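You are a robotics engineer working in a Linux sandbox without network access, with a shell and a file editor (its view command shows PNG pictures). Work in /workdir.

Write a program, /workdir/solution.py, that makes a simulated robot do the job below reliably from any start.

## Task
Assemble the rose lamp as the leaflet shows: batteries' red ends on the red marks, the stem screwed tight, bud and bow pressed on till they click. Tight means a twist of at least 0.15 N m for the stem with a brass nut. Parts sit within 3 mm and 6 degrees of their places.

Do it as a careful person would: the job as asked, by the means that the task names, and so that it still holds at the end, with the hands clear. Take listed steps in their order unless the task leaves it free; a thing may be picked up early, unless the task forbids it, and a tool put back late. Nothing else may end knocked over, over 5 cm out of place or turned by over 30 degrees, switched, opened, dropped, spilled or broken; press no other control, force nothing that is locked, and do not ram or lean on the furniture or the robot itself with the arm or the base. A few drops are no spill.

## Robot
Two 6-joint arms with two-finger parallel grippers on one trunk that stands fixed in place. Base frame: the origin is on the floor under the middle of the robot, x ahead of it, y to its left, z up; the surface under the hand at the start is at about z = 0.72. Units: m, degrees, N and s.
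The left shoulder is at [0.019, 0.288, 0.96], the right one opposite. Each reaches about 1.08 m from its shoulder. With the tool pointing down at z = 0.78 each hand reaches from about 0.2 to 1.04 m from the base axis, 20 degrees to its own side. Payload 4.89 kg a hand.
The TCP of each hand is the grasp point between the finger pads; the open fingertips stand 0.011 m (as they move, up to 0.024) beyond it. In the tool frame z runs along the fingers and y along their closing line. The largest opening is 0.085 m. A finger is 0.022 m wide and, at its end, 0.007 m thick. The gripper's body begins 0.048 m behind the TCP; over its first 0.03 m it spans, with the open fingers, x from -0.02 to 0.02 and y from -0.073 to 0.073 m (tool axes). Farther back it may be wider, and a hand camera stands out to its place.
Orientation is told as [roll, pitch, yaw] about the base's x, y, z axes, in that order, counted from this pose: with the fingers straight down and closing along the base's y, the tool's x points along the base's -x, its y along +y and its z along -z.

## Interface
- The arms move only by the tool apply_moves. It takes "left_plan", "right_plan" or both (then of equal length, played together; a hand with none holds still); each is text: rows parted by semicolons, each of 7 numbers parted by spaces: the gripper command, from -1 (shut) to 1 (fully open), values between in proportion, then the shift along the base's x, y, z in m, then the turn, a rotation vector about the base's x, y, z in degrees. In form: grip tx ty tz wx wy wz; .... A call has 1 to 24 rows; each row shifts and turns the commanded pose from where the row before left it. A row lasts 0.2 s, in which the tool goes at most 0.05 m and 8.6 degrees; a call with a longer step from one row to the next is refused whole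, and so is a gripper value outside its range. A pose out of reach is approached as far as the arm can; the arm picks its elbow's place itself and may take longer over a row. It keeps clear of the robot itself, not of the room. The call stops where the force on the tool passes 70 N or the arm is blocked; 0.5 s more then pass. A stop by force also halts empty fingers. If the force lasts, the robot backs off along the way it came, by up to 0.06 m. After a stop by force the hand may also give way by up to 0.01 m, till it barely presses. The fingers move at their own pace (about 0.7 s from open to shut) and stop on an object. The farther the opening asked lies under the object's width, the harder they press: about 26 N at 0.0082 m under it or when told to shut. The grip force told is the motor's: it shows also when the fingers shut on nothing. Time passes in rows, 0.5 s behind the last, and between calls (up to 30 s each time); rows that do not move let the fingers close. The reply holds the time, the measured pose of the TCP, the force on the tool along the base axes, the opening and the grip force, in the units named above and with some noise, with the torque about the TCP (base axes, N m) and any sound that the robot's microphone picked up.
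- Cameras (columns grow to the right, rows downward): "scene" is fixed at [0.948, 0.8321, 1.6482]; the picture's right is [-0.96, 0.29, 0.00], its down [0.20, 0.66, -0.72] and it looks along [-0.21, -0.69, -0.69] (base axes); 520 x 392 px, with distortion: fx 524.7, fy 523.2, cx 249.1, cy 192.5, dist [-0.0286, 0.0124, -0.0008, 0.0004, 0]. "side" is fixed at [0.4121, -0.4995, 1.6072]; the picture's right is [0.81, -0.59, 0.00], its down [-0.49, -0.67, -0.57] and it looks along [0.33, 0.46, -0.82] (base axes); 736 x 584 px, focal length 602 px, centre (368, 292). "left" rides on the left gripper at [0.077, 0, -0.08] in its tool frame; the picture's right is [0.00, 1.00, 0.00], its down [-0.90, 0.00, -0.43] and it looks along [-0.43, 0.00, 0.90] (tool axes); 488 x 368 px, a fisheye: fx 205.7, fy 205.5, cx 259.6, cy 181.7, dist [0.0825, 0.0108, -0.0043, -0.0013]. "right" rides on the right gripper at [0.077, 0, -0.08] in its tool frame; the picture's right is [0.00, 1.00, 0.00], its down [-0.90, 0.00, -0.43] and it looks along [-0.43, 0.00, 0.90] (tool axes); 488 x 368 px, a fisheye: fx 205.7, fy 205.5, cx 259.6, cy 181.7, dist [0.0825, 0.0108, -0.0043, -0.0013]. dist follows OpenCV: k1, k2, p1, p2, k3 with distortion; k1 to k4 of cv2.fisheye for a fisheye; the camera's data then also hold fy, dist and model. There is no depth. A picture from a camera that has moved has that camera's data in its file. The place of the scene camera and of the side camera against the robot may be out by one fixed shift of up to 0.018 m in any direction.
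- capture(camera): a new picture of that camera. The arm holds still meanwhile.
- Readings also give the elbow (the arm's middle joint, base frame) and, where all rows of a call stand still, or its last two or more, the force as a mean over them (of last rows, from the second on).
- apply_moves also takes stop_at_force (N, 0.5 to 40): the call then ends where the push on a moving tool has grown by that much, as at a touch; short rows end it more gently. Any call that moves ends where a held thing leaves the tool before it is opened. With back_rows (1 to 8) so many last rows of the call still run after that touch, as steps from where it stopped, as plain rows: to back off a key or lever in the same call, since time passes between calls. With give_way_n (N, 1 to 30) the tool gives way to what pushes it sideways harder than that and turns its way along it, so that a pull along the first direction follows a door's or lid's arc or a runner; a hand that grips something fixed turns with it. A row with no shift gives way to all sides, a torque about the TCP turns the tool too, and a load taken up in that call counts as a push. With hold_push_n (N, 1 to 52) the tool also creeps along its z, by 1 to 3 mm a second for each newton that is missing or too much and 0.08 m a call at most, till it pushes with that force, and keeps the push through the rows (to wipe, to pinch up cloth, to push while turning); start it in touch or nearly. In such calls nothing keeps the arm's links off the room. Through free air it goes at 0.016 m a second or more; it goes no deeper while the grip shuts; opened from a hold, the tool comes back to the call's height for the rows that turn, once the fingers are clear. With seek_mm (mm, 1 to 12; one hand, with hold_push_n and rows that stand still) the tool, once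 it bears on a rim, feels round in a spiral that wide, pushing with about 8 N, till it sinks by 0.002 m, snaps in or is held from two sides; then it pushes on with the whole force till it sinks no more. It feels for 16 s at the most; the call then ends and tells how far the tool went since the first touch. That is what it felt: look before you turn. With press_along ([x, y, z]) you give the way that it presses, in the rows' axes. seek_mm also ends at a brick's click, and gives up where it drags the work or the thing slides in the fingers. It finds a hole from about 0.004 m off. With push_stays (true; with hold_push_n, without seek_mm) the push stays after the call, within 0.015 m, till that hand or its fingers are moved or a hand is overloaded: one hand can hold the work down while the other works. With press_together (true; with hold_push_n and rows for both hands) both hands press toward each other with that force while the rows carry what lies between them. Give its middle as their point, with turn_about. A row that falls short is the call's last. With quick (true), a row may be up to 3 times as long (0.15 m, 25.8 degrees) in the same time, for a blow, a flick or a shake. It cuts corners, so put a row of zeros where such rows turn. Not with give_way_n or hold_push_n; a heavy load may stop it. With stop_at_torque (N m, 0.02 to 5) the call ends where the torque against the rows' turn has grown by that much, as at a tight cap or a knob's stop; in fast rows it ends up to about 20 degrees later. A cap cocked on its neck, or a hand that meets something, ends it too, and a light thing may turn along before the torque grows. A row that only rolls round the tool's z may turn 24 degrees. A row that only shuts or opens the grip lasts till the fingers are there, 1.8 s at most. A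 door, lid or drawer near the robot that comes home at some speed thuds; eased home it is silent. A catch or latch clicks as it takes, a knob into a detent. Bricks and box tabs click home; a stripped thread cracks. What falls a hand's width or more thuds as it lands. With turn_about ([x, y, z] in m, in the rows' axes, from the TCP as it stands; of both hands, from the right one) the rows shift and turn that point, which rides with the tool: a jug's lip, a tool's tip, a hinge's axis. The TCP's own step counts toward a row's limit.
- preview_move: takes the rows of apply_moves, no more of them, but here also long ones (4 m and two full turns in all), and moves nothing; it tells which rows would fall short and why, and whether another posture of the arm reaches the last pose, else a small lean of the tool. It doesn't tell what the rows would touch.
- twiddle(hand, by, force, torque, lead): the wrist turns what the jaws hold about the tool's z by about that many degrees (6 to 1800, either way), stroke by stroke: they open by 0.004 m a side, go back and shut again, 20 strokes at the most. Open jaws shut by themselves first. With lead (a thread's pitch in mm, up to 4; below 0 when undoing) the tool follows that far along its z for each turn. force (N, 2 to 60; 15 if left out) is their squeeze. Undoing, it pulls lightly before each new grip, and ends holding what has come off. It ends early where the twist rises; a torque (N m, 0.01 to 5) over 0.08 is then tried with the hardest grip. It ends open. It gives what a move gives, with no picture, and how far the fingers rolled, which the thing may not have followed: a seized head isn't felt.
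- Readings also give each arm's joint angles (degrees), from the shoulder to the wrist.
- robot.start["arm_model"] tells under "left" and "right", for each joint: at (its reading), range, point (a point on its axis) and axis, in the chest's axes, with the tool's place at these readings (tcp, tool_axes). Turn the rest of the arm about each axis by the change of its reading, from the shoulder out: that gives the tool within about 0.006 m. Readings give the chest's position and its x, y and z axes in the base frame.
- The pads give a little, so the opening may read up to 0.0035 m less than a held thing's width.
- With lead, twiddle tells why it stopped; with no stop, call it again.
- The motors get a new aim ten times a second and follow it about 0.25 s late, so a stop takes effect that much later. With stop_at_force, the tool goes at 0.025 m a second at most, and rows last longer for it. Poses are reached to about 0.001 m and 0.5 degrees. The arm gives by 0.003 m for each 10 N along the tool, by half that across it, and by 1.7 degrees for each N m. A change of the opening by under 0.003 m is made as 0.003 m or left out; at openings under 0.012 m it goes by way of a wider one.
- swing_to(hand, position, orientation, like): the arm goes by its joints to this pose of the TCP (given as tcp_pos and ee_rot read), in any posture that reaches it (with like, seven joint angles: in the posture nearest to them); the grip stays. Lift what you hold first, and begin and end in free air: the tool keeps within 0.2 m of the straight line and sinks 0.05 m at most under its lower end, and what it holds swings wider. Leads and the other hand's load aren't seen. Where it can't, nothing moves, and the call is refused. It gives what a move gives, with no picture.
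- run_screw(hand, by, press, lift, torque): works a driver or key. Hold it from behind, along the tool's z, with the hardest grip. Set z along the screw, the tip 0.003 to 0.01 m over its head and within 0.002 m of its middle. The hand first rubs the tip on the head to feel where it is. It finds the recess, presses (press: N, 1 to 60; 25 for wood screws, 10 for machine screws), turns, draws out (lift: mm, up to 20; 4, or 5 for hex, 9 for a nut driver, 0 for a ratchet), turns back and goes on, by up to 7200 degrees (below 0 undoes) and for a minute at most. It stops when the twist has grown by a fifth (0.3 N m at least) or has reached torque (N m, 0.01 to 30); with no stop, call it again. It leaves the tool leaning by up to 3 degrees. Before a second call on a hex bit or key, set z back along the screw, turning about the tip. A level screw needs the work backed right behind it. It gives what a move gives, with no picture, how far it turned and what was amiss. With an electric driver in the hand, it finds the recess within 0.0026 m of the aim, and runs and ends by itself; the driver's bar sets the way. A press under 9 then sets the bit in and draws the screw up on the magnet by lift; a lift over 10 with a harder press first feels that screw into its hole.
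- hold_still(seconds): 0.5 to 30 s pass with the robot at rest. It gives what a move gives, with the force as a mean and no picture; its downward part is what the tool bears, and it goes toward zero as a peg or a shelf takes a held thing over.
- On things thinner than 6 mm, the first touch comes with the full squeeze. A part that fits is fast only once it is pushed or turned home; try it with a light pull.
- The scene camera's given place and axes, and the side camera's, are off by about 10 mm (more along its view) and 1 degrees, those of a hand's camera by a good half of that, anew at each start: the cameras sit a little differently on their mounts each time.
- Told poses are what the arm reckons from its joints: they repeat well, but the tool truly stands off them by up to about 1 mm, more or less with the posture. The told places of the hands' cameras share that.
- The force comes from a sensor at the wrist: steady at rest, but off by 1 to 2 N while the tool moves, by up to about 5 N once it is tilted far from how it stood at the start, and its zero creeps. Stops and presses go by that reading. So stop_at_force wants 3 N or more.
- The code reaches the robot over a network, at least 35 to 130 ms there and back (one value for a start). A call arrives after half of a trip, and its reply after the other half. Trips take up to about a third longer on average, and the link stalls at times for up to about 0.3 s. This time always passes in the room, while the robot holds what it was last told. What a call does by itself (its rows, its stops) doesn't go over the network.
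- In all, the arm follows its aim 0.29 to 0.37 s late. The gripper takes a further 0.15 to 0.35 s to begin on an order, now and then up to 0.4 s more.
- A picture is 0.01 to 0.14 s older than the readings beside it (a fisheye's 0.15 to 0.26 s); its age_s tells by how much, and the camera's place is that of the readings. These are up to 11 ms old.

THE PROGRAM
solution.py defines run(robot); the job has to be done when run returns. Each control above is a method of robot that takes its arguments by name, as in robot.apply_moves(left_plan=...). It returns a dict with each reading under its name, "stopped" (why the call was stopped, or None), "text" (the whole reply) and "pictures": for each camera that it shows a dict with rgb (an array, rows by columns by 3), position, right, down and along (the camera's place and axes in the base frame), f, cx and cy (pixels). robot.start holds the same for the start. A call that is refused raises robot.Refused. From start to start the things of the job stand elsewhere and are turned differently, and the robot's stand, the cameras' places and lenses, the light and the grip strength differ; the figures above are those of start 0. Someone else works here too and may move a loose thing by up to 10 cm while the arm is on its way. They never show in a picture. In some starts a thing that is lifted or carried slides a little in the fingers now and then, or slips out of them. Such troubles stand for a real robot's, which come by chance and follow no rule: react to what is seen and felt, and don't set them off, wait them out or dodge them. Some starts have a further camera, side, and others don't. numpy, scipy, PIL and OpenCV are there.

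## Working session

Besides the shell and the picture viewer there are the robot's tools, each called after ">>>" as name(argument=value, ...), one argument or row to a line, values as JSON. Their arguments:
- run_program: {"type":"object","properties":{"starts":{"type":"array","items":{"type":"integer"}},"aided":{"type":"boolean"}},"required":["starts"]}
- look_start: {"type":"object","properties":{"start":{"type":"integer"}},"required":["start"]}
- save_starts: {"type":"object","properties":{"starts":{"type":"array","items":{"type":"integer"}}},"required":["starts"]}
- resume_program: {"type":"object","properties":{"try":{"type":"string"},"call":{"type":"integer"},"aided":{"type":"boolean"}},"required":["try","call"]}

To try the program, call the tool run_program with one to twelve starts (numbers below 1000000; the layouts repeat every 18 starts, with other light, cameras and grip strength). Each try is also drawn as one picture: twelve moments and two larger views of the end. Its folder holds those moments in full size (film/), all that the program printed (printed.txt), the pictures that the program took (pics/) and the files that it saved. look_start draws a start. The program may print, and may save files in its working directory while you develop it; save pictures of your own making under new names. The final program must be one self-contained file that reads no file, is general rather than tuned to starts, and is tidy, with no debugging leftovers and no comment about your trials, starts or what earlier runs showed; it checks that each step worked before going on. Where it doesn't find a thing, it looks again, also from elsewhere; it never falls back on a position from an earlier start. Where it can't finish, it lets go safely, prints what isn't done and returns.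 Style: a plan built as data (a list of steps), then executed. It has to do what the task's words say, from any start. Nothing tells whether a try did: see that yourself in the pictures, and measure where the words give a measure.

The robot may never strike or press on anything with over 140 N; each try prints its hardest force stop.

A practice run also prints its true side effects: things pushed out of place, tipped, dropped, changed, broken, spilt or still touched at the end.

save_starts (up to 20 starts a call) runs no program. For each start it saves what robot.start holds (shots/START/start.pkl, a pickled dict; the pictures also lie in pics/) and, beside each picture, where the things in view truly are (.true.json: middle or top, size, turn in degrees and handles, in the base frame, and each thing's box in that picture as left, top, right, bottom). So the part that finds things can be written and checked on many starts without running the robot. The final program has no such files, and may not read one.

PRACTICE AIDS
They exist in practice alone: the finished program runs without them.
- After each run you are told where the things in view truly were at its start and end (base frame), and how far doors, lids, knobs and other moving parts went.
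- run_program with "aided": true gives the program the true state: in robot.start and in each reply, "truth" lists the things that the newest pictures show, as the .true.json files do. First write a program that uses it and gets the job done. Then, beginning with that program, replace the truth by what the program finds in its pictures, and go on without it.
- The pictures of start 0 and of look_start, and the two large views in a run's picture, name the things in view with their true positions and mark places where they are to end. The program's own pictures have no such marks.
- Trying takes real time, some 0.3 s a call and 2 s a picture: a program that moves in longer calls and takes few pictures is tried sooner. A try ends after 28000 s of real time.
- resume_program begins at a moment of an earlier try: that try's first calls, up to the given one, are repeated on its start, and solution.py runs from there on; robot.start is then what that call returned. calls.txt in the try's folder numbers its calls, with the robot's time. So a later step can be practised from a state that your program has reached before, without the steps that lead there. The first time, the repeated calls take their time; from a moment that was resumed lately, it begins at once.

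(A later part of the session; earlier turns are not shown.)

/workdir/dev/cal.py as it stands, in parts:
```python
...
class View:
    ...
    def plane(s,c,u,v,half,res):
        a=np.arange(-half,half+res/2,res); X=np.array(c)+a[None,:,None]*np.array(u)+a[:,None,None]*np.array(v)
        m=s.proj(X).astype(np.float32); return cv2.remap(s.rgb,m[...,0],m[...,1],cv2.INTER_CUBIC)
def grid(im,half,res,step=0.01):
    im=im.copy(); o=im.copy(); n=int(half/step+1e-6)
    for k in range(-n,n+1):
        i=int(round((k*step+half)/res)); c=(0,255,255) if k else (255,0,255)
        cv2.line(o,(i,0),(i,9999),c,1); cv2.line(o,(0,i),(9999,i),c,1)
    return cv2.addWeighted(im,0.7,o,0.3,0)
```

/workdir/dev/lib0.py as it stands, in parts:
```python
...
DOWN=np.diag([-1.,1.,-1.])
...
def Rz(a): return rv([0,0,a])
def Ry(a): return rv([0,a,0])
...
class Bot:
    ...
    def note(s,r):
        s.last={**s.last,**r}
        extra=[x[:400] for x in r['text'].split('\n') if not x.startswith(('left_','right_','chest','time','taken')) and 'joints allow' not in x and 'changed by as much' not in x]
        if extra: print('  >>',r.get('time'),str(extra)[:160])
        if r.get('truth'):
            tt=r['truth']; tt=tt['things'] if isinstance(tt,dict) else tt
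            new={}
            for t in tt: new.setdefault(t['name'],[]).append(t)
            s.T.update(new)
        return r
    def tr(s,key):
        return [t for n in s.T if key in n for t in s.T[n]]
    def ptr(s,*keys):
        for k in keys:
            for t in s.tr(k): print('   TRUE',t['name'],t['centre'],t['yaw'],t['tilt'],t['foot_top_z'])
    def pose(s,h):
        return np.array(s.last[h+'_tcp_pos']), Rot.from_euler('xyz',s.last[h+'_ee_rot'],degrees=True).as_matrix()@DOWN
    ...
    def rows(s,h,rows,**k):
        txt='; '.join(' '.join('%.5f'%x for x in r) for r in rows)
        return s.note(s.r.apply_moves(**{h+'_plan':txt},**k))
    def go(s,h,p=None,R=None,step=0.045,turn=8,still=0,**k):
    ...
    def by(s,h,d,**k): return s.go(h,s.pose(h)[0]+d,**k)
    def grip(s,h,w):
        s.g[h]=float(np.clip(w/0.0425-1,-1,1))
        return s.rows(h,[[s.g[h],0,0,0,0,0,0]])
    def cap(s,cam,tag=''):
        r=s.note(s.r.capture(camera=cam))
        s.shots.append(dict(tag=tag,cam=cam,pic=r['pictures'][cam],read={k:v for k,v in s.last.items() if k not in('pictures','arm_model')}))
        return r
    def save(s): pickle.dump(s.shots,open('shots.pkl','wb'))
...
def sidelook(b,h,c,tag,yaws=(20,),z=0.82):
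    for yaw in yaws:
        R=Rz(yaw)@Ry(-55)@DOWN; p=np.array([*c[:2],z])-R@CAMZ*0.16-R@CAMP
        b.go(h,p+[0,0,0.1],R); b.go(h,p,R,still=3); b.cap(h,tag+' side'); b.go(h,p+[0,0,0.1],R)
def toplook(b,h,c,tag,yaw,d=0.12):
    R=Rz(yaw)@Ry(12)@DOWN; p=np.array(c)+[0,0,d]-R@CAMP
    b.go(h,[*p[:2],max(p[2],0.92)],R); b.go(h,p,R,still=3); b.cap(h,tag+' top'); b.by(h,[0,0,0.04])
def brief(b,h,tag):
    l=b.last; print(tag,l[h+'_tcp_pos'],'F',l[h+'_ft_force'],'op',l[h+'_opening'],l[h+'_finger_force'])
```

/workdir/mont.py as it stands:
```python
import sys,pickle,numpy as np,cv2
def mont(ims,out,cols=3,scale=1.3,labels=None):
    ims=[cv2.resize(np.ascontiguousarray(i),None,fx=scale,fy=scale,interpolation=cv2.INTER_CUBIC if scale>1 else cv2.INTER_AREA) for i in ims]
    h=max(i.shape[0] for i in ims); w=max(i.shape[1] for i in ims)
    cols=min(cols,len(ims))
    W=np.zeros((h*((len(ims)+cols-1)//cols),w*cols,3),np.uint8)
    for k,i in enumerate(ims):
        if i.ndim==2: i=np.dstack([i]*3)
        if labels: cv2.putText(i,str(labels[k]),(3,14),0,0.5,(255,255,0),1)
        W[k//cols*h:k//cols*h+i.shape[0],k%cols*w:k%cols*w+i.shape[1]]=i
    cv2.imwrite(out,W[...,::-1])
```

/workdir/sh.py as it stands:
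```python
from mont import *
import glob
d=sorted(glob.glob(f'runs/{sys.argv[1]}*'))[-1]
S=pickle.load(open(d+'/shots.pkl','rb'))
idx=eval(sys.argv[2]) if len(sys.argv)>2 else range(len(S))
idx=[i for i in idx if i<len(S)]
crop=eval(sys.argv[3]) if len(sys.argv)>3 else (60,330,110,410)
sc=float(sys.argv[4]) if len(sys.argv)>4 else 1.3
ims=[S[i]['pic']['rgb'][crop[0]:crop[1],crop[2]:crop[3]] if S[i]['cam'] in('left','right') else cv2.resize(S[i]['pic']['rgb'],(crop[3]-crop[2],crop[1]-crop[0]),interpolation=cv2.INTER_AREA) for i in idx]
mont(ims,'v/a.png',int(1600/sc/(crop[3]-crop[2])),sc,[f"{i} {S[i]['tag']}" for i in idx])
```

View /workdir/v/a.png

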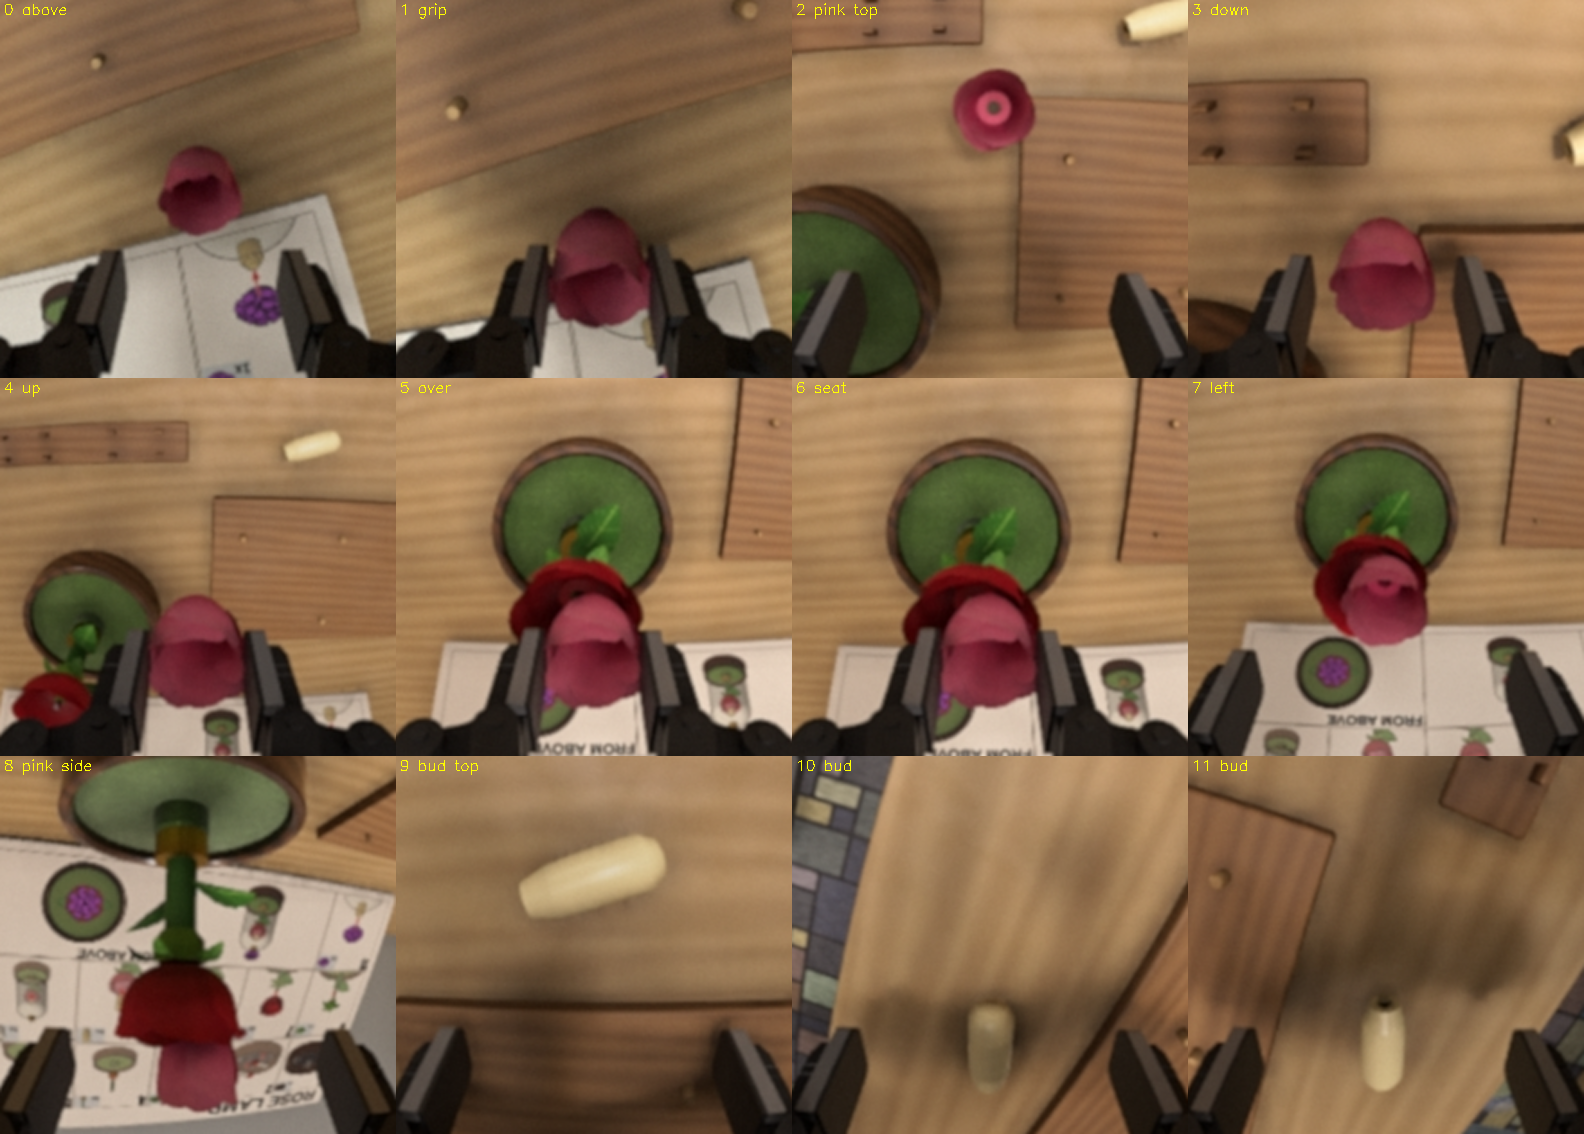

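```bash
cd /workdir && grep -v "stops so far" runs/019_start2/printed.txt | head -12 | cut -c1-260; head -c 900 runs/019_start2/printed.txt; sed -n 313,345p runs/019_start2/calls.txt | tr '\n' ';'; sed -i "s/and 'changed by as much' not in x\]$/and 'changed by as much' not in x and 'stops so far' not in x]/" dev/lib0.py
```

```text
 t 570.9 left [0.5509, 0.2999, 1.0308] [0.1, 0.0, 60.0] F [-1.0, -1.0, -0.9] M [0.13, -0.14, 0.02] op 0.0499 0.1
grip [0.8924, 0.1425, 0.766] F [-0.6, 0.0, 0.0] op 0.0355 26.9
   TRUE narrow pink petal cup [0.719, 0.001, 0.739] -63.0 0 [0.72, 0.758]
   TRUE pink flower crown [0.67, 0.55, 0.751] -90.0 0 [0.72, 0.782]
down [0.718, 0.0013, 0.7696] F [0.7, -0.3, 0.3] op 0.0504 0.1
grip [0.7183, 0.001, 0.7699] F [0.7, -0.7, 0.2] op 0.0339 26.5
   TRUE narrow pink petal cup [0.72, 0.001, 0.899] -63.0 0 [0.88, 0.918]
   TRUE pink flower crown [0.67, 0.55, 0.751] -90.0 0 [0.72, 0.782]
   TRUE narrow pink petal cup [0.818, -0.086, 0.87] -63.0 0 [0.851, 0.889]
   TRUE pink flower crown [0.67, 0.55, 0.751] -90.0 0 [0.72, 0.782]
over [0.8174, -0.086, 0.9009] F [0.5, 0.0, 0.6] op 0.0339 26.7
seat [0.8174, -0.0859, 0.8956] F [0.2, 0.3, 1.4] op 0.0339 26.1
 t 570.9 left [0.5509, 0.2999, 1.0308] [0.1, 0.0, 60.0] F [-1.0, -1.0, -0.9] M [0.13, -0.14, 0.02] op 0.0499 0.1
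grip [0.8924, 0.1425, 0.766] F [-0.6, 0.0, 0.0] op 0.0355 26.9
  >> 604.0 ['stops so far: 1, the hardest at 70 N', 'stopped in row 5 (right hand): the force on the tool passed its limit at 70 N (the readings are from after the stop); 
  >> 605.9 ['stops so far: 1, the hardest at 70 N']
   TRUE narrow pink petal cup [0.719, 0.001, 0.739] -63.0 0 [0.72, 0.758]
   TRUE pink flower crown [0.67, 0.55, 0.751] -90.0 0 [0.72, 0.782]
  >> 607.4 ['stops so far: 1, the hardest at 70 N']
  >> 608.9 ['stops so far: 1, the hardest at 70 N']
  >> 611.8 ['stops so far: 1, the hardest at 70 N']
down [0.718, 0.0013, 0.7696] F [0.7, -0.3, 0.3] op 0.0504 0.1
  >> 614.1 ['stops so far: 1, the hardest at 70 N']
grip [0.7183, 0.001, 0.7699] F [0.7, -0.7, 0.2] op 0.0339 26.5
  >> 616.2 ['stops so far313 570.9 s apply_moves;314 574.1 s apply_moves;315 576.0 s apply_moves;316 577.3 s apply_moves;317 580.2 s apply_moves;318 582.3 s apply_moves;319 582.4 s capture;320 585.1 s apply_moves;321 587.3 s apply_moves;322 587.3 s capture;323 588.4 s apply_moves;324 590.4 s apply_moves;325 591.5 s apply_moves;326 593.2 s apply_moves;327 594.6 s apply_moves;328 595.9 s apply_moves;329 598.4 s apply_moves;330 600.9 s apply_moves;331 602.6 s apply_moves;332 604.0 s apply_moves;333 604.1 s capture;334 605.9 s apply_moves;335 607.4 s apply_moves;336 608.9 s apply_moves;337 611.8 s apply_moves;338 611.9 s capture;339 614.1 s apply_moves;340 616.2 s apply_moves;341 616.2 s capture;342 617.7 s apply_moves;343 619.2 s apply_moves;344 619.2 s capture;345 620.5 s apply_moves;
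```

```bash
cd /workdir && cat > dev/e16.py <<'EOF'
def run(robot):
  b=Bot(robot); h='right'; key='pink petal'
  try:
    L=np.array([0.8172,-0.0860]); c=np.array([0.7192,0.001,0.72]); R=DOWN
    w=0.05; tip=0.026; b.grip(h,w); z=0.72+tip+0.0243
    b.go(h,[*c[:2],0.95],R); b.go(h,[*c[:2],z+0.05],R,still=2); b.go(h,[*c[:2],z],R,step=0.005,stop_at_force=4)
    b.grip(h,0); brief(b,h,'grip'); b.go(h,[*c[:2],0.93],R,still=3); b.cap(h,'up'); b.ptr(key,'lamp base')
    b.go(h,[*L,0.93],R); b.go(h,[*L,0.85+tip+0.0243],R,still=3)
    b.go(h,[*L,0.8],R,step=0.004,stop_at_force=4); brief(b,h,'seat'); b.cap(h,'seat'); b.ptr(key,'red petal')
    b.grip(h,0.039); brief(b,h,'open'); b.go(h,[*L,0.93],R); b.grip(h,0.085); b.cap(h,'left'); b.ptr(key)
    toplook(b,h,[*L,0.87],'lamp',20,0.13)
    sidelook(b,h,L,key)
    c=np.array([0.669,0.09,0.729])
    b.go(h,[0.62,0.05,0.95],DOWN)
    toplook(b,h,c,'bud',0,0.125); b.ptr('bud')
  finally:
    b.save()
EOF
cat dev/lib0.py dev/e16.py > solution.py
```

```text
(no output)
```

>>> resume_program(
  try="019_start2",
  call=330,
  aided=true,
)

```text
start 2: the program ran to its end; ended at 638 s after 28 calls; force stops 0; side effects: none; picture: runs/020_start2/film.png
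truly, at the start (base frame, m): round lamp base middle [0.818, -0.086, 0.745], turned -92.0 degrees; white battery with a red end middle [0.751, -0.229, 0.727], turned 37.0 degrees; white battery with a red end middle [0.628, 0.011, 0.727], turned -11.0 degrees; moss green cover middle [0.861, -0.225, 0.729], turned 90.0 degrees; sleeve with two leaves middle [0.797, 0.04, 0.747], turned 160.0 degrees; pale green calyx middle [0.628, -0.048, 0.728], turned 7.0 degrees; wide red petal cup middle [0.739, 0.145, 0.747], turned -42.0 degrees; narrow pink petal cup middle [0.896, 0.141, 0.739], turned -63.0 degrees; clear dome middle [0.709, -0.353, 0.813], turned 159.0 degrees; stem with a brass nut middle [0.84, 0.244, 0.729], turned -100.0 degrees; cream light bud middle [0.669, 0.09, 0.729], turned -161.0 degrees; purple rosette bow middle [0.902, -0.354, 0.732], turned -80.0 degrees; gold grooved post middle [0.785, 0.305, 0.812], turned -180.0 degrees; yellow posy middle [0.73, 0.305, 0.754], turned -90.0 degrees; white name card middle [0.67, 0.345, 0.745], turned -90.0 degrees; gold grooved post middle [0.785, 0.385, 0.812], turned -180.0 degrees
truly, at the end (base frame, m): round lamp base middle [0.817, -0.086, 0.745], turned -128.0 degrees; moss green cover middle [0.817, -0.086, 0.752], turned 54.0 degrees; sleeve with two leaves middle [0.817, -0.086, 0.791], turned 151.0 degrees; pale green calyx middle [0.819, -0.086, 0.816], turned 2.0 degrees; wide red petal cup middle [0.817, -0.086, 0.839], turned -34.0 degrees; narrow pink petal cup middle [0.817, -0.086, 0.849], turned -58.0 degrees; clear dome middle [0.709, -0.353, 0.813], turned 159.0 degrees; stem with a brass nut middle [0.817, -0.086, 0.803], turned 73.0 degrees; cream light bud middle [0.669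, 0.09, 0.729], turned -161.0 degrees; purple rosette bow middle [0.902, -0.354, 0.732], turned -80.0 degrees; yellow posy middle [0.73, 0.305, 0.754], turned -90.0 degrees; gold grooved post middle [0.785, 0.305, 0.812], turned -180.0 degrees; white name card middle [0.67, 0.345, 0.745], turned -90.0 degrees; yellow posy middle [0.73, 0.385, 0.754], turned -90.0 degrees; gold grooved post middle [0.785, 0.385, 0.812], turned -180.0 degrees; rose lamp leaflet middle [1.034, -0.01, 0.853], turned -90.0 degrees
grip [0.7186, 0.0007, 0.7712] F [1.3, 0.2, 1.1] op 0.0347 26.7
   TRUE narrow pink petal cup [0.72, 0.001, 0.898] -57.0 0 [0.879, 0.917]
   TRUE round lamp base [0.817, -0.086, 0.745] -128.0 0 [0.72, 0.77]
seat [0.8169, -0.0858, 0.888] F [-0.1, -0.1, 0.8] op 0.0347 27.2
   TRUE narrow pink petal cup [0.818, -0.086, 0.856] -57.0 1 [0.837, 0.875]
   TRUE wide red petal cup [0.817, -0.086, 0.839] -34.0 0 [0.822, 0.856]
open [0.8169, -0.0858, 0.8884] F [0.6, 0.1, 0.6] op 0.0392 0.0
   TRUE narrow pink petal cup [0.817, -0.086, 0.849] -58.0 0 [0.83, 0.868]
  >> 623.9 ['right hand out of reach, approached as far as the arm can: row 3 (row 3: joint 3 at its end (1 is at the shoulder); short by 0.022 m and 8.0 degrees)']
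  >> 624.8 ['right hand out of reach, approached as far as the arm can: row 1 (row 1: joint 3 at its end (1 is at the shoulder); short by 0.026 m and 8.0 degrees)']
  >> 625.8 ['right hand out of reach, approached as far as the arm can: row 1 (row 1: joint 3 at its end (1 is at the shoulder); short by 0.03 m and 0.0 degrees)']
   TRUE cream light bud [0.669, 0.09, 0.729] -161.0 90 [0.719, 0.739]
```

```bash
cd /workdir && cat > /tmp/a.py <<'EOF'
import sys; sys.path[:0]=['dev','.']
from cal import *; from mont import mont
x=np.array([-0.075,-5.454,-3.403,-0.214,0.439,-0.469])
S=pickle.load(open('runs/020_start2/shots.pkl','rb'))
ims=[]
for s in S:
    v=View(s['pic'],x)
    if s['tag']=='bud top': ims.append(grid(v.plane([0.669,0.09,0.729],[0,-1,0],[-1,0,0],0.03,0.0001),0.03,0.0001,0.005))
    if s['tag']=='lamp top': ims.append(grid(v.plane([0.817,-0.086,0.846],[0,-1,0],[-1,0,0],0.036,0.00012),0.036,0.00012,0.005))
    if 'side' in s['tag']: ims.append(grid(v.plane([0.817,-0.086,0.82],[np.sin(.35),-np.cos(.35),0],[0,0,-1],0.06,0.0002),0.06,0.0002,0.01))
S=pickle.load(open('runs/018_start2/shots.pkl','rb'))
for s in S:
    v=View(s['pic'],x)
    if 'side' in s['tag'] and 'red' not in s['tag']: ims.append(grid(v.plane([0.817,-0.086,0.82],[np.sin(.35),-np.cos(.35),0],[0,0,-1],0.06,0.0002),0.06,0.0002,0.01))
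    if 'calyx top' in s['tag']: ims.append(grid(v.plane([0.628,-0.048,0.733],[0,-1,0],[-1,0,0],0.03,0.0001),0.03,0.0001,0.005))
mont(ims,'v/a.png',3,0.88)
EOF
python3 /tmp/a.py
```

```text
(no output)
```

View /workdir/v/a.png

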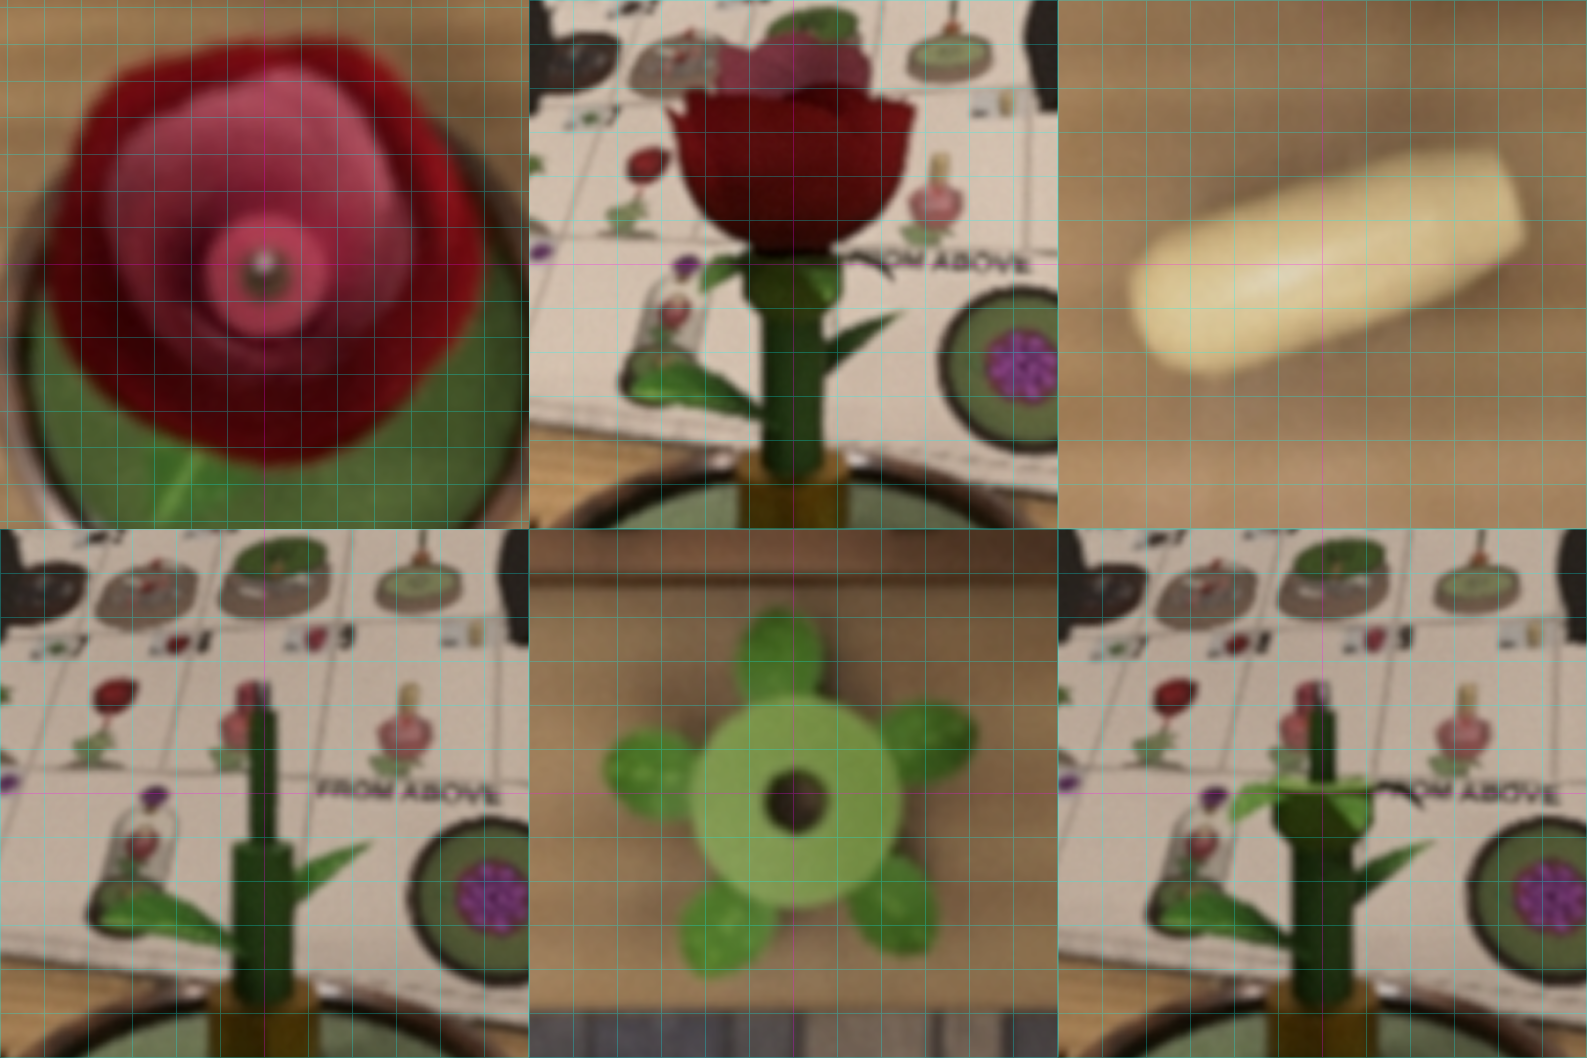

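```bash
cd /workdir && tail -1 runs/020_start2/calls.txt; cat > dev/e17.py <<'EOF'
def run(robot):
  b=Bot(robot); h='right'; key='bud'
  try:
    L=np.array([0.8172,-0.0860])
    b.by(h,[0,0,0.2]); b.go(h,[0.55,-0.2,1.0],DOWN); b.go(h,[0.45,-0.45,1.0],DOWN)
    h='left'; a=np.array([-0.303,0.953,0]); foot=np.array([0.6697,0.0893,0.729])-0.022*a
    R=Rz(107.6)@Ry(45)@DOWN; g=foot+0.028*a
    corner=R@np.array([-0.011,0,0.0243]); print(corner)
    p=g-corner+[0,0,-0.007]
    b.grip(h,0.035); b.go(h,p+[0,0,0.2],R); b.go(h,p+[0,0,0.03],R,still=3); b.cap(h,'above'); b.go(h,p,R,step=0.005,stop_at_force=4); b.cap(h,'down'); b.grip(h,0); brief(b,h,'grip')
    G=R.T@(foot-b.pose(h)[0])
    b.by(h,[0,0,0.2],still=3); b.cap(h,'up'); b.ptr(key)
    R=Rz(-30)@Ry(-45)@DOWN; d=np.array([0.715,-0.02,0.72]); p=d-R@G
    b.go(h,[0.62,0.05,0.95],Rz(40)@DOWN)
    b.go(h,p+[0,0,0.15],R); b.go(h,p+[0,0,0.006],R,still=3); b.cap(h,'over'); b.cap('side'); b.ptr(key); b.go(h,p-[0,0,0.004],R,step=0.001,stop_at_force=3); brief(b,h,'stand'); print(p); b.cap(h,'stand'); b.ptr(key)
    b.grip(h,0.035); b.by(h,-R[:,2]*0.05,still=3); b.cap(h,'left'); b.ptr(key); b.by(h,[0,0,0.1]); b.go(h,[0.5,0.3,1.0],DOWN)
    h='right'; c=np.array(b.tr(key)[0]['centre']); R=DOWN; tip=0.029; b.grip(h,0.035); z=0.72+tip+0.0243
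    b.go(h,[0.6,-0.1,0.95],DOWN); b.go(h,[*c[:2],0.95],R); b.go(h,[*c[:2],z+0.03],R,still=3); b.cap(h,'above'); b.go(h,[*c[:2],z],R,step=0.005,stop_at_force=4)
    b.grip(h,0); brief(b,h,'grip'); b.go(h,[*c[:2],0.94],R,still=3); b.cap(h,'up'); b.ptr(key,'lamp base')
    b.go(h,[*L,0.94],R,still=3); b.cap(h,'over'); b.ptr(key); brief(b,h,'over')
  finally:
    b.save()
EOF
cat dev/lib0.py dev/e17.py > solution.py
```

```text
358 638.3 s apply_moves
```

>>> resume_program(
  try="020_start2",
  call=358,
  aided=true,
)

```text
start 2: the program ran to its end; ended at 693 s after 35 calls; force stops 0; side effects: rl bud is still touched; picture: runs/021_start2/film.png
truly, at the start (base frame, m): round lamp base middle [0.818, -0.086, 0.745], turned -92.0 degrees; white battery with a red end middle [0.751, -0.229, 0.727], turned 37.0 degrees; white battery with a red end middle [0.628, 0.011, 0.727], turned -11.0 degrees; moss green cover middle [0.861, -0.225, 0.729], turned 90.0 degrees; sleeve with two leaves middle [0.797, 0.04, 0.747], turned 160.0 degrees; pale green calyx middle [0.628, -0.048, 0.728], turned 7.0 degrees; wide red petal cup middle [0.739, 0.145, 0.747], turned -42.0 degrees; narrow pink petal cup middle [0.896, 0.141, 0.739], turned -63.0 degrees; clear dome middle [0.709, -0.353, 0.813], turned 159.0 degrees; stem with a brass nut middle [0.84, 0.244, 0.729], turned -100.0 degrees; cream light bud middle [0.669, 0.09, 0.729], turned -161.0 degrees; purple rosette bow middle [0.902, -0.354, 0.732], turned -80.0 degrees; gold grooved post middle [0.785, 0.305, 0.812], turned -180.0 degrees; yellow posy middle [0.73, 0.305, 0.754], turned -90.0 degrees; white name card middle [0.67, 0.345, 0.745], turned -90.0 degrees; gold grooved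 post middle [0.785, 0.385, 0.812], turned -180.0 degrees
truly, at the end (base frame, m): round lamp base middle [0.817, -0.086, 0.745], turned -128.0 degrees; moss green cover middle [0.817, -0.086, 0.752], turned 54.0 degrees; sleeve with two leaves middle [0.817, -0.086, 0.791], turned 151.0 degrees; pale green calyx middle [0.819, -0.086, 0.816], turned 2.0 degrees; wide red petal cup middle [0.817, -0.086, 0.839], turned -34.0 degrees; narrow pink petal cup middle [0.817, -0.086, 0.849], turned -67.0 degrees; clear dome middle [0.709, -0.353, 0.813], turned 159.0 degrees; stem with a brass nut middle [0.817, -0.086, 0.803], turned 73.0 degrees; cream light bud middle [0.817, -0.086, 0.909], turned 141.0 degrees; purple rosette bow middle [0.902, -0.354, 0.732], turned -80.0 degrees; rose lamp leaflet middle [1.034, -0.01, 0.853], turned -90.0 degrees; white name card middle [0.67, 0.345, 0.745], turned -90.0 degrees; yellow posy middle [0.73, 0.305, 0.754], turned -90.0 degrees; yellow posy middle [0.73, 0.385, 0.754], turned -90.0 degrees; gold grooved post middle [0.785, 0.305, 0.812], turned -180.0 degrees; gold grooved post middle [0.785, 0.385, 0.812], turned -180.0 degrees
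  >> 640.6 ['right hand out of reach, approached as far as the arm can: row 5 (row 5: joint 3 at its end (1 is at the shoulder); short by 0.021 m and 0.0 degrees)']
[ 0.003 -0.009 -0.025]
grip [0.6648, 0.1048, 0.7467] F [0.5, 1.0, -0.5] op 0.0176 26.9
   TRUE cream light bud [0.67, 0.09, 0.927] -151.0 88 [0.916, 0.938]
   TRUE cream light bud [0.717, -0.022, 0.749] 141.0 3 [0.726, 0.772]
stand [0.7004, -0.0106, 0.7581] F [-0.2, 0.9, 0.8] op 0.0176 26.3
[ 0.7   -0.011  0.758]
   TRUE cream light bud [0.718, -0.021, 0.743] 141.0 3 [0.72, 0.765]
   TRUE cream light bud [0.719, -0.021, 0.742] 141.0 0 [0.72, 0.764]
grip [0.719, -0.0211, 0.7732] F [0.8, -0.5, -0.1] op 0.0179 26.6
   TRUE cream light bud [0.718, -0.021, 0.909] 141.0 0 [0.886, 0.931]
   TRUE round lamp base [0.817, -0.086, 0.745] -128.0 0 [0.72, 0.77]
   TRUE cream light bud [0.817, -0.086, 0.909] 141.0 0 [0.887, 0.931]
over [0.8174, -0.0864, 0.9401] F [0.4, -0.3, -0.1] op 0.0179 26.8
```

```bash
cd /workdir && python3 sh.py 021 'range(21)' '(80,290,150,370)' 1.8; tail -1 runs/021_start2/calls.txt
```

```text
393 693.2 s capture
```

View /workdir/v/a.png

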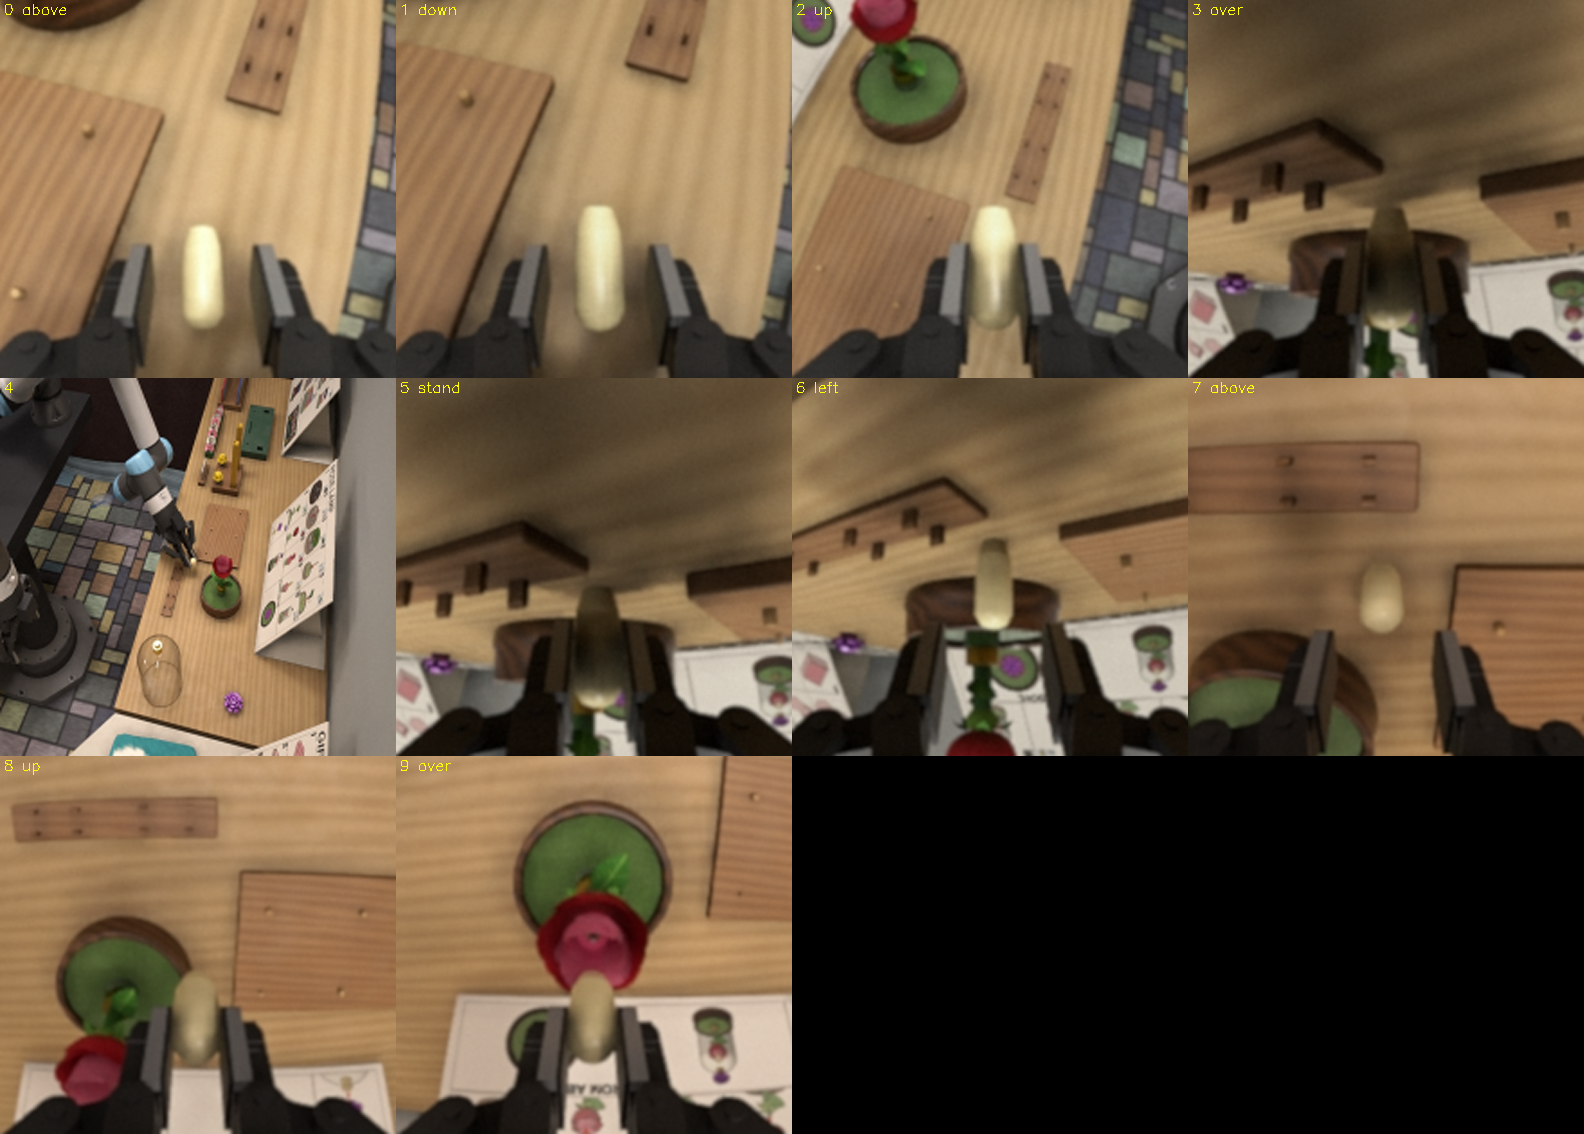

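```bash
cd /workdir && cat > dev/e18.py <<'EOF'
def run(robot):
  b=Bot(robot); h='right'; key='bud'; R=DOWN
  try:
    L=np.array([0.8175,-0.0862])
    for d in ((0,0),(1,0),(2,0),(-1,0),(-2,0),(0,1),(0,2),(0,-1),(0,-2),(3,0),(-3,0)):
        p=L+np.array(d)/1000
        b.go(h,[*p,0.902],R,still=2); b.go(h,[*p,0.89],R,step=0.001,stop_at_force=3); brief(b,h,str(d)); b.by(h,[0,0,0.008])
    b.cap(h); b.ptr(key,'lamp base')
    b.go(h,[*L,0.902],R,still=2); b.go(h,[*L,0.89],R,step=0.001,stop_at_force=3)
    for i in range(8):
        b.rows(h,[[-1,0,0,-0.0015,0,0,0]]+[[-1,0,0,0,0,0,0]]*2); brief(b,h,'push')
    b.cap(h); b.ptr(key)
    b.rows(h,[[-1,0,0,0.004,0,0,0]]); b.grip(h,0.026); b.go(h,[*L,0.93],R); b.cap(h); b.ptr(key); b.grip(h,0); b.go(h,[*L,0.9],R,step=0.003,stop_at_force=3); brief(b,h,'top')
    for i in range(8):
        b.rows(h,[[-1,0,0,-0.003,0,0,0]]+[[-1,0,0,0,0,0,0]]*2); brief(b,h,'push')
    b.rows(h,[[-1,0,0,0.04,0,0,0]]); b.grip(h,0.06); b.cap(h); b.ptr(key)
  finally:
    b.save()
EOF
cat dev/lib0.py dev/e18.py > solution.py
```

```text
(no output)
```

>>> resume_program(
  try="021_start2",
  call=393,
  aided=true,
)

```text
start 2: the program ran to its end; ended at 775 s after 62 calls; force stops 0; side effects: none; picture: runs/022_start2/film.png
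truly, at the start (base frame, m): round lamp base middle [0.818, -0.086, 0.745], turned -92.0 degrees; white battery with a red end middle [0.751, -0.229, 0.727], turned 37.0 degrees; white battery with a red end middle [0.628, 0.011, 0.727], turned -11.0 degrees; moss green cover middle [0.861, -0.225, 0.729], turned 90.0 degrees; sleeve with two leaves middle [0.797, 0.04, 0.747], turned 160.0 degrees; pale green calyx middle [0.628, -0.048, 0.728], turned 7.0 degrees; wide red petal cup middle [0.739, 0.145, 0.747], turned -42.0 degrees; narrow pink petal cup middle [0.896, 0.141, 0.739], turned -63.0 degrees; clear dome middle [0.709, -0.353, 0.813], turned 159.0 degrees; stem with a brass nut middle [0.84, 0.244, 0.729], turned -100.0 degrees; cream light bud middle [0.669, 0.09, 0.729], turned -161.0 degrees; purple rosette bow middle [0.902, -0.354, 0.732], turned -80.0 degrees; gold grooved post middle [0.785, 0.305, 0.812], turned -180.0 degrees; yellow posy middle [0.73, 0.305, 0.754], turned -90.0 degrees; white name card middle [0.67, 0.345, 0.745], turned -90.0 degrees; gold grooved post middle [0.785, 0.385, 0.812], turned -180.0 degrees
truly, at the end (base frame, m): round lamp base middle [0.818, -0.086, 0.745], turned -128.0 degrees; moss green cover middle [0.818, -0.087, 0.752], turned 54.0 degrees; sleeve with two leaves middle [0.818, -0.086, 0.791], turned 151.0 degrees; pale green calyx middle [0.82, -0.086, 0.816], turned 2.0 degrees; wide red petal cup middle [0.817, -0.086, 0.839], turned -34.0 degrees; narrow pink petal cup middle [0.818, -0.086, 0.849], turned -68.0 degrees; clear dome middle [0.709, -0.353, 0.813], turned 159.0 degrees; stem with a brass nut middle [0.818, -0.086, 0.803], turned 72.0 degrees; cream light bud middle [0.818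, -0.086, 0.862], turned 126.0 degrees; purple rosette bow middle [0.902, -0.354, 0.732], turned -80.0 degrees; rose lamp leaflet middle [1.034, -0.01, 0.853], turned -90.0 degrees; white name card middle [0.67, 0.345, 0.745], turned -90.0 degrees; yellow posy middle [0.73, 0.305, 0.754], turned -90.0 degrees; yellow posy middle [0.73, 0.385, 0.754], turned -90.0 degrees; gold grooved post middle [0.785, 0.305, 0.812], turned -180.0 degrees; gold grooved post middle [0.785, 0.385, 0.812], turned -180.0 degrees
(0, 0) [0.8172, -0.0859, 0.8991] F [0.8, -0.8, 0.3] op 0.0179 26.5
(1, 0) [0.8192, -0.0863, 0.8974] F [0.6, -0.2, 0.7] op 0.0179 26.9
(2, 0) [0.8194, -0.0866, 0.8964] F [1.2, -0.3, 1.1] op 0.0179 26.7
(-1, 0) [0.8164, -0.0868, 0.8987] F [0.9, 0.0, 0.2] op 0.0179 26.4
(-2, 0) [0.8157, -0.0859, 0.8986] F [1.1, -0.5, 0.5] op 0.0179 26.3
(0, 1) [0.8173, -0.0849, 0.8987] F [0.9, 0.0, 0.7] op 0.0179 26.8
(0, 2) [0.8166, -0.0845, 0.8986] F [0.6, -0.5, 0.9] op 0.0179 26.8
(0, -1) [0.8176, -0.0869, 0.8978] F [1.8, -0.2, 0.4] op 0.0179 26.9
(0, -2) [0.8177, -0.0886, 0.8987] F [0.7, -0.2, 1.1] op 0.0179 27.0
(3, 0) [0.8197, -0.0861, 0.8931] F [0.6, 0.3, 1.0] op 0.0179 26.5
(-3, 0) [0.815, -0.0857, 0.8984] F [1.3, -0.3, 0.9] op 0.0179 26.8
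   TRUE cream light bud [0.811, -0.086, 0.876] 138.0 2 [0.853, 0.899]
   TRUE round lamp base [0.817, -0.086, 0.745] -128.0 0 [0.72, 0.77]
push [0.8174, -0.0861, 0.8983] F [0.7, -0.1, 2.7] op 0.0179 27.3
push [0.8173, -0.0861, 0.8983] F [0.0, -0.4, 6.3] op 0.0179 27.0
push [0.8173, -0.0861, 0.8983] F [-0.5, -0.3, 8.2] op 0.0179 26.8
push [0.8173, -0.086, 0.8983] F [-0.8, -0.5, 11.1] op 0.0179 27.2
push [0.8174, -0.086, 0.8983] F [-1.4, -0.8, 13.2] op 0.0179 26.6
push [0.8174, -0.0857, 0.8982] F [-1.7, -0.4, 16.7] op 0.0179 26.8
push [0.8175, -0.0856, 0.8981] F [-1.7, 1.4, 18.6] op 0.0179 26.8
push [0.817, -0.0856, 0.8978] F [-2.0, 0.3, 21.3] op 0.0179 27.1
   TRUE cream light bud [0.814, -0.086, 0.868] 138.0 3 [0.845, 0.891]
   TRUE cream light bud [0.809, -0.084, 0.863] 131.0 23 [0.837, 0.888]
top [0.8175, -0.0869, 0.9081] F [0.6, -0.3, 1.1] op 0.0 21.7
push [0.8174, -0.0866, 0.9079] F [0.0, -0.3, 5.3] op 0.0 22.1
push [0.8169, -0.0856, 0.9074] F [-0.9, -0.1, 10.8] op 0.0 21.1
push [0.8173, -0.0853, 0.9073] F [-1.9, 0.2, 14.3] op 0.0 22.2
push [0.8171, -0.0855, 0.907] F [-2.9, 0.5, 19.5] op 0.0 22.2
push [0.8172, -0.085, 0.907] F [-3.8, 1.7, 25.1] op 0.0 21.8
push [0.8168, -0.0844, 0.9066] F [-4.5, 2.0, 29.8] op 0.0 21.9
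push [0.8168, -0.0838, 0.9064] F [-5.4, 2.9, 34.0] op 0.0 21.8
push [0.8165, -0.0836, 0.9061] F [-6.2, 3.4, 38.9] op 0.0 22.5
   TRUE cream light bud [0.818, -0.086, 0.862] 126.0 0 [0.84, 0.885]
```

```bash
cd /workdir && python3 - <<'EOF'
s=open('dev/lib0.py').read()
s=s.replace("        s.last={**s.last,**r}\n","        s.last={**s.last,**r}\n        open('texts.txt','a').write(r['text']+'\\n'+str([k for k in r if not k.startswith(('left','right'))])+'\\n=====\\n')\n")
open('dev/lib0.py','w').write(s)
EOF
cat > dev/e19.py <<'EOF'
def run(robot):
  b=Bot(robot); h='right'; key='bud'; R=DOWN
  try:
    L=np.array([0.8175,-0.0862])
    for d in ((0,0),(0.5,0),(0,-0.5),(1,0),(2,0)):
        p=L+np.array(d)/1000
        b.go(h,[*p,0.902],R,still=2); b.cap(h); b.ptr(key); b.go(h,[*p,0.89],R,step=0.001,stop_at_force=3); brief(b,h,str(d)); b.cap(h); b.ptr(key)
        if d==(1,0):
          for i in range(12):
            b.rows(h,[[-1,0,0,-0.0015,0,0,0]]+[[-1,0,0,0,0,0,0]]*2); brief(b,h,'push')
          b.cap(h); b.ptr(key); break
        b.by(h,[0,0,0.008])
  finally:
    b.save()
EOF
cat dev/lib0.py dev/e19.py > solution.py
```

```text
(no output)
```

>>> resume_program(
  try="021_start2",
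  call=393,
  aided=true,
)

```text
start 2: the program ran to its end; ended at 725 s after 32 calls; force stops 0; side effects: rl bud is still touched; picture: runs/023_start2/film.png
truly, at the start (base frame, m): round lamp base middle [0.818, -0.086, 0.745], turned -92.0 degrees; white battery with a red end middle [0.751, -0.229, 0.727], turned 37.0 degrees; white battery with a red end middle [0.628, 0.011, 0.727], turned -11.0 degrees; moss green cover middle [0.861, -0.225, 0.729], turned 90.0 degrees; sleeve with two leaves middle [0.797, 0.04, 0.747], turned 160.0 degrees; pale green calyx middle [0.628, -0.048, 0.728], turned 7.0 degrees; wide red petal cup middle [0.739, 0.145, 0.747], turned -42.0 degrees; narrow pink petal cup middle [0.896, 0.141, 0.739], turned -63.0 degrees; clear dome middle [0.709, -0.353, 0.813], turned 159.0 degrees; stem with a brass nut middle [0.84, 0.244, 0.729], turned -100.0 degrees; cream light bud middle [0.669, 0.09, 0.729], turned -161.0 degrees; purple rosette bow middle [0.902, -0.354, 0.732], turned -80.0 degrees; gold grooved post middle [0.785, 0.305, 0.812], turned -180.0 degrees; yellow posy middle [0.73, 0.305, 0.754], turned -90.0 degrees; white name card middle [0.67, 0.345, 0.745], turned -90.0 degrees; gold grooved post middle [0.785, 0.385, 0.812], turned -180.0 degrees
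truly, at the end (base frame, m): round lamp base middle [0.817, -0.086, 0.745], turned -128.0 degrees; moss green cover middle [0.818, -0.087, 0.752], turned 54.0 degrees; sleeve with two leaves middle [0.817, -0.086, 0.791], turned 151.0 degrees; pale green calyx middle [0.819, -0.086, 0.816], turned 2.0 degrees; wide red petal cup middle [0.817, -0.086, 0.839], turned -34.0 degrees; narrow pink petal cup middle [0.818, -0.086, 0.849], turned -67.0 degrees; clear dome middle [0.709, -0.353, 0.813], turned 159.0 degrees; stem with a brass nut middle [0.817, -0.086, 0.803], turned 73.0 degrees; cream light bud middle [0.815, -0.085, 0.868], turned 139.0 degrees; purple rosette bow middle [0.902, -0.354, 0.732], turned -80.0 degrees; rose lamp leaflet middle [1.034, -0.01, 0.853], turned -90.0 degrees; white name card middle [0.67, 0.345, 0.745], turned -90.0 degrees; yellow posy middle [0.73, 0.305, 0.754], turned -90.0 degrees; gold grooved post middle [0.785, 0.305, 0.812], turned -180.0 degrees; gold grooved post middle [0.785, 0.385, 0.812], turned -180.0 degrees; pink flower crown middle [0.67, 0.55, 0.751], turned -90.0 degrees
   TRUE cream light bud [0.814, -0.085, 0.871] 141.0 3 [0.848, 0.894]
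(0, 0) [0.8177, -0.086, 0.8991] F [0.8, -0.5, -0.1] op 0.0179 26.5
   TRUE cream light bud [0.814, -0.085, 0.868] 141.0 3 [0.845, 0.891]
   TRUE cream light bud [0.815, -0.086, 0.871] 141.0 2 [0.848, 0.894]
(0.5, 0) [0.819, -0.0868, 0.8983] F [1.2, -0.5, 0.6] op 0.0179 26.8
   TRUE cream light bud [0.815, -0.086, 0.867] 141.0 2 [0.845, 0.89]
   TRUE cream light bud [0.814, -0.086, 0.871] 141.0 3 [0.848, 0.894]
(0, -0.5) [0.8176, -0.0867, 0.8989] F [0.1, -0.4, 1.6] op 0.0179 27.0
   TRUE cream light bud [0.814, -0.086, 0.868] 141.0 3 [0.845, 0.891]
   TRUE cream light bud [0.814, -0.086, 0.871] 141.0 2 [0.848, 0.894]
(1, 0) [0.8181, -0.0861, 0.8989] F [0.7, 0.5, 1.2] op 0.0179 26.6
   TRUE cream light bud [0.814, -0.086, 0.868] 141.0 2 [0.845, 0.891]
push [0.8181, -0.0861, 0.8989] F [0.7, 0.6, 2.4] op 0.0179 26.5
push [0.8181, -0.0861, 0.8989] F [0.1, 0.3, 6.4] op 0.0179 26.2
push [0.8181, -0.086, 0.8989] F [-0.2, -0.1, 8.2] op 0.0179 27.1
push [0.8182, -0.0858, 0.8988] F [-0.7, 0.4, 11.2] op 0.0179 26.4
push [0.8186, -0.0857, 0.8988] F [-2.1, 0.9, 13.1] op 0.0179 27.0
push [0.8185, -0.085, 0.8987] F [-1.8, 1.0, 16.5] op 0.0179 27.3
push [0.8184, -0.0851, 0.8987] F [-0.7, 1.4, 18.3] op 0.0179 26.3
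push [0.8189, -0.0852, 0.8982] F [-1.0, 1.5, 19.8] op 0.0179 26.9
push [0.8187, -0.0852, 0.8979] F [-1.5, 1.2, 23.6] op 0.0179 27.1
push [0.8185, -0.0849, 0.8965] F [-1.4, 1.3, 22.6] op 0.0179 26.7
push [0.819, -0.085, 0.8956] F [-1.9, 1.7, 23.3] op 0.0179 26.2
push [0.8188, -0.0848, 0.8943] F [-1.5, 1.0, 24.3] op 0.0179 26.9
   TRUE cream light bud [0.815, -0.085, 0.868] 139.0 0 [0.846, 0.89]
```

```bash
cd /workdir && grep -v "^left_\|^right_\|^chest\|^time" runs/023_start2/texts.txt | cut -c1-200 | sort | uniq -c | sort -rn | head -20
```

```text
     33 =====
     23 right joints allow a turn about the tool's z of: [160.0, -190.0]
     19 ['stopped', 'text', 'time', 'chest position', 'chest axes', 'truth', 'pictures']
     10 taken
      9 ['stopped', 'text', 'taken', 'truth', 'pictures']
      3 stopped in row 7 (right hand): the force on the tool changed by as much as was asked; the commanded pose now lies on the row's line, as far along as the tool got
      3 ['stopped', 'text', 'time', 'chest position', 'chest axes', 'stopped in row 7 (right hand)', 'truth', 'pictures']
      1 stopped in row 6 (right hand): the force on the tool changed by as much as was asked; the commanded pose now lies on the row's line, as far along as the tool got
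      1 ['stopped', 'text', 'time', 'chest position', 'chest axes', 'taken', 'truth', 'pictures', 'arm_model']
      1 ['stopped', 'text', 'time', 'chest position', 'chest axes', 'stopped in row 6 (right hand)', 'truth', 'pictures']
```

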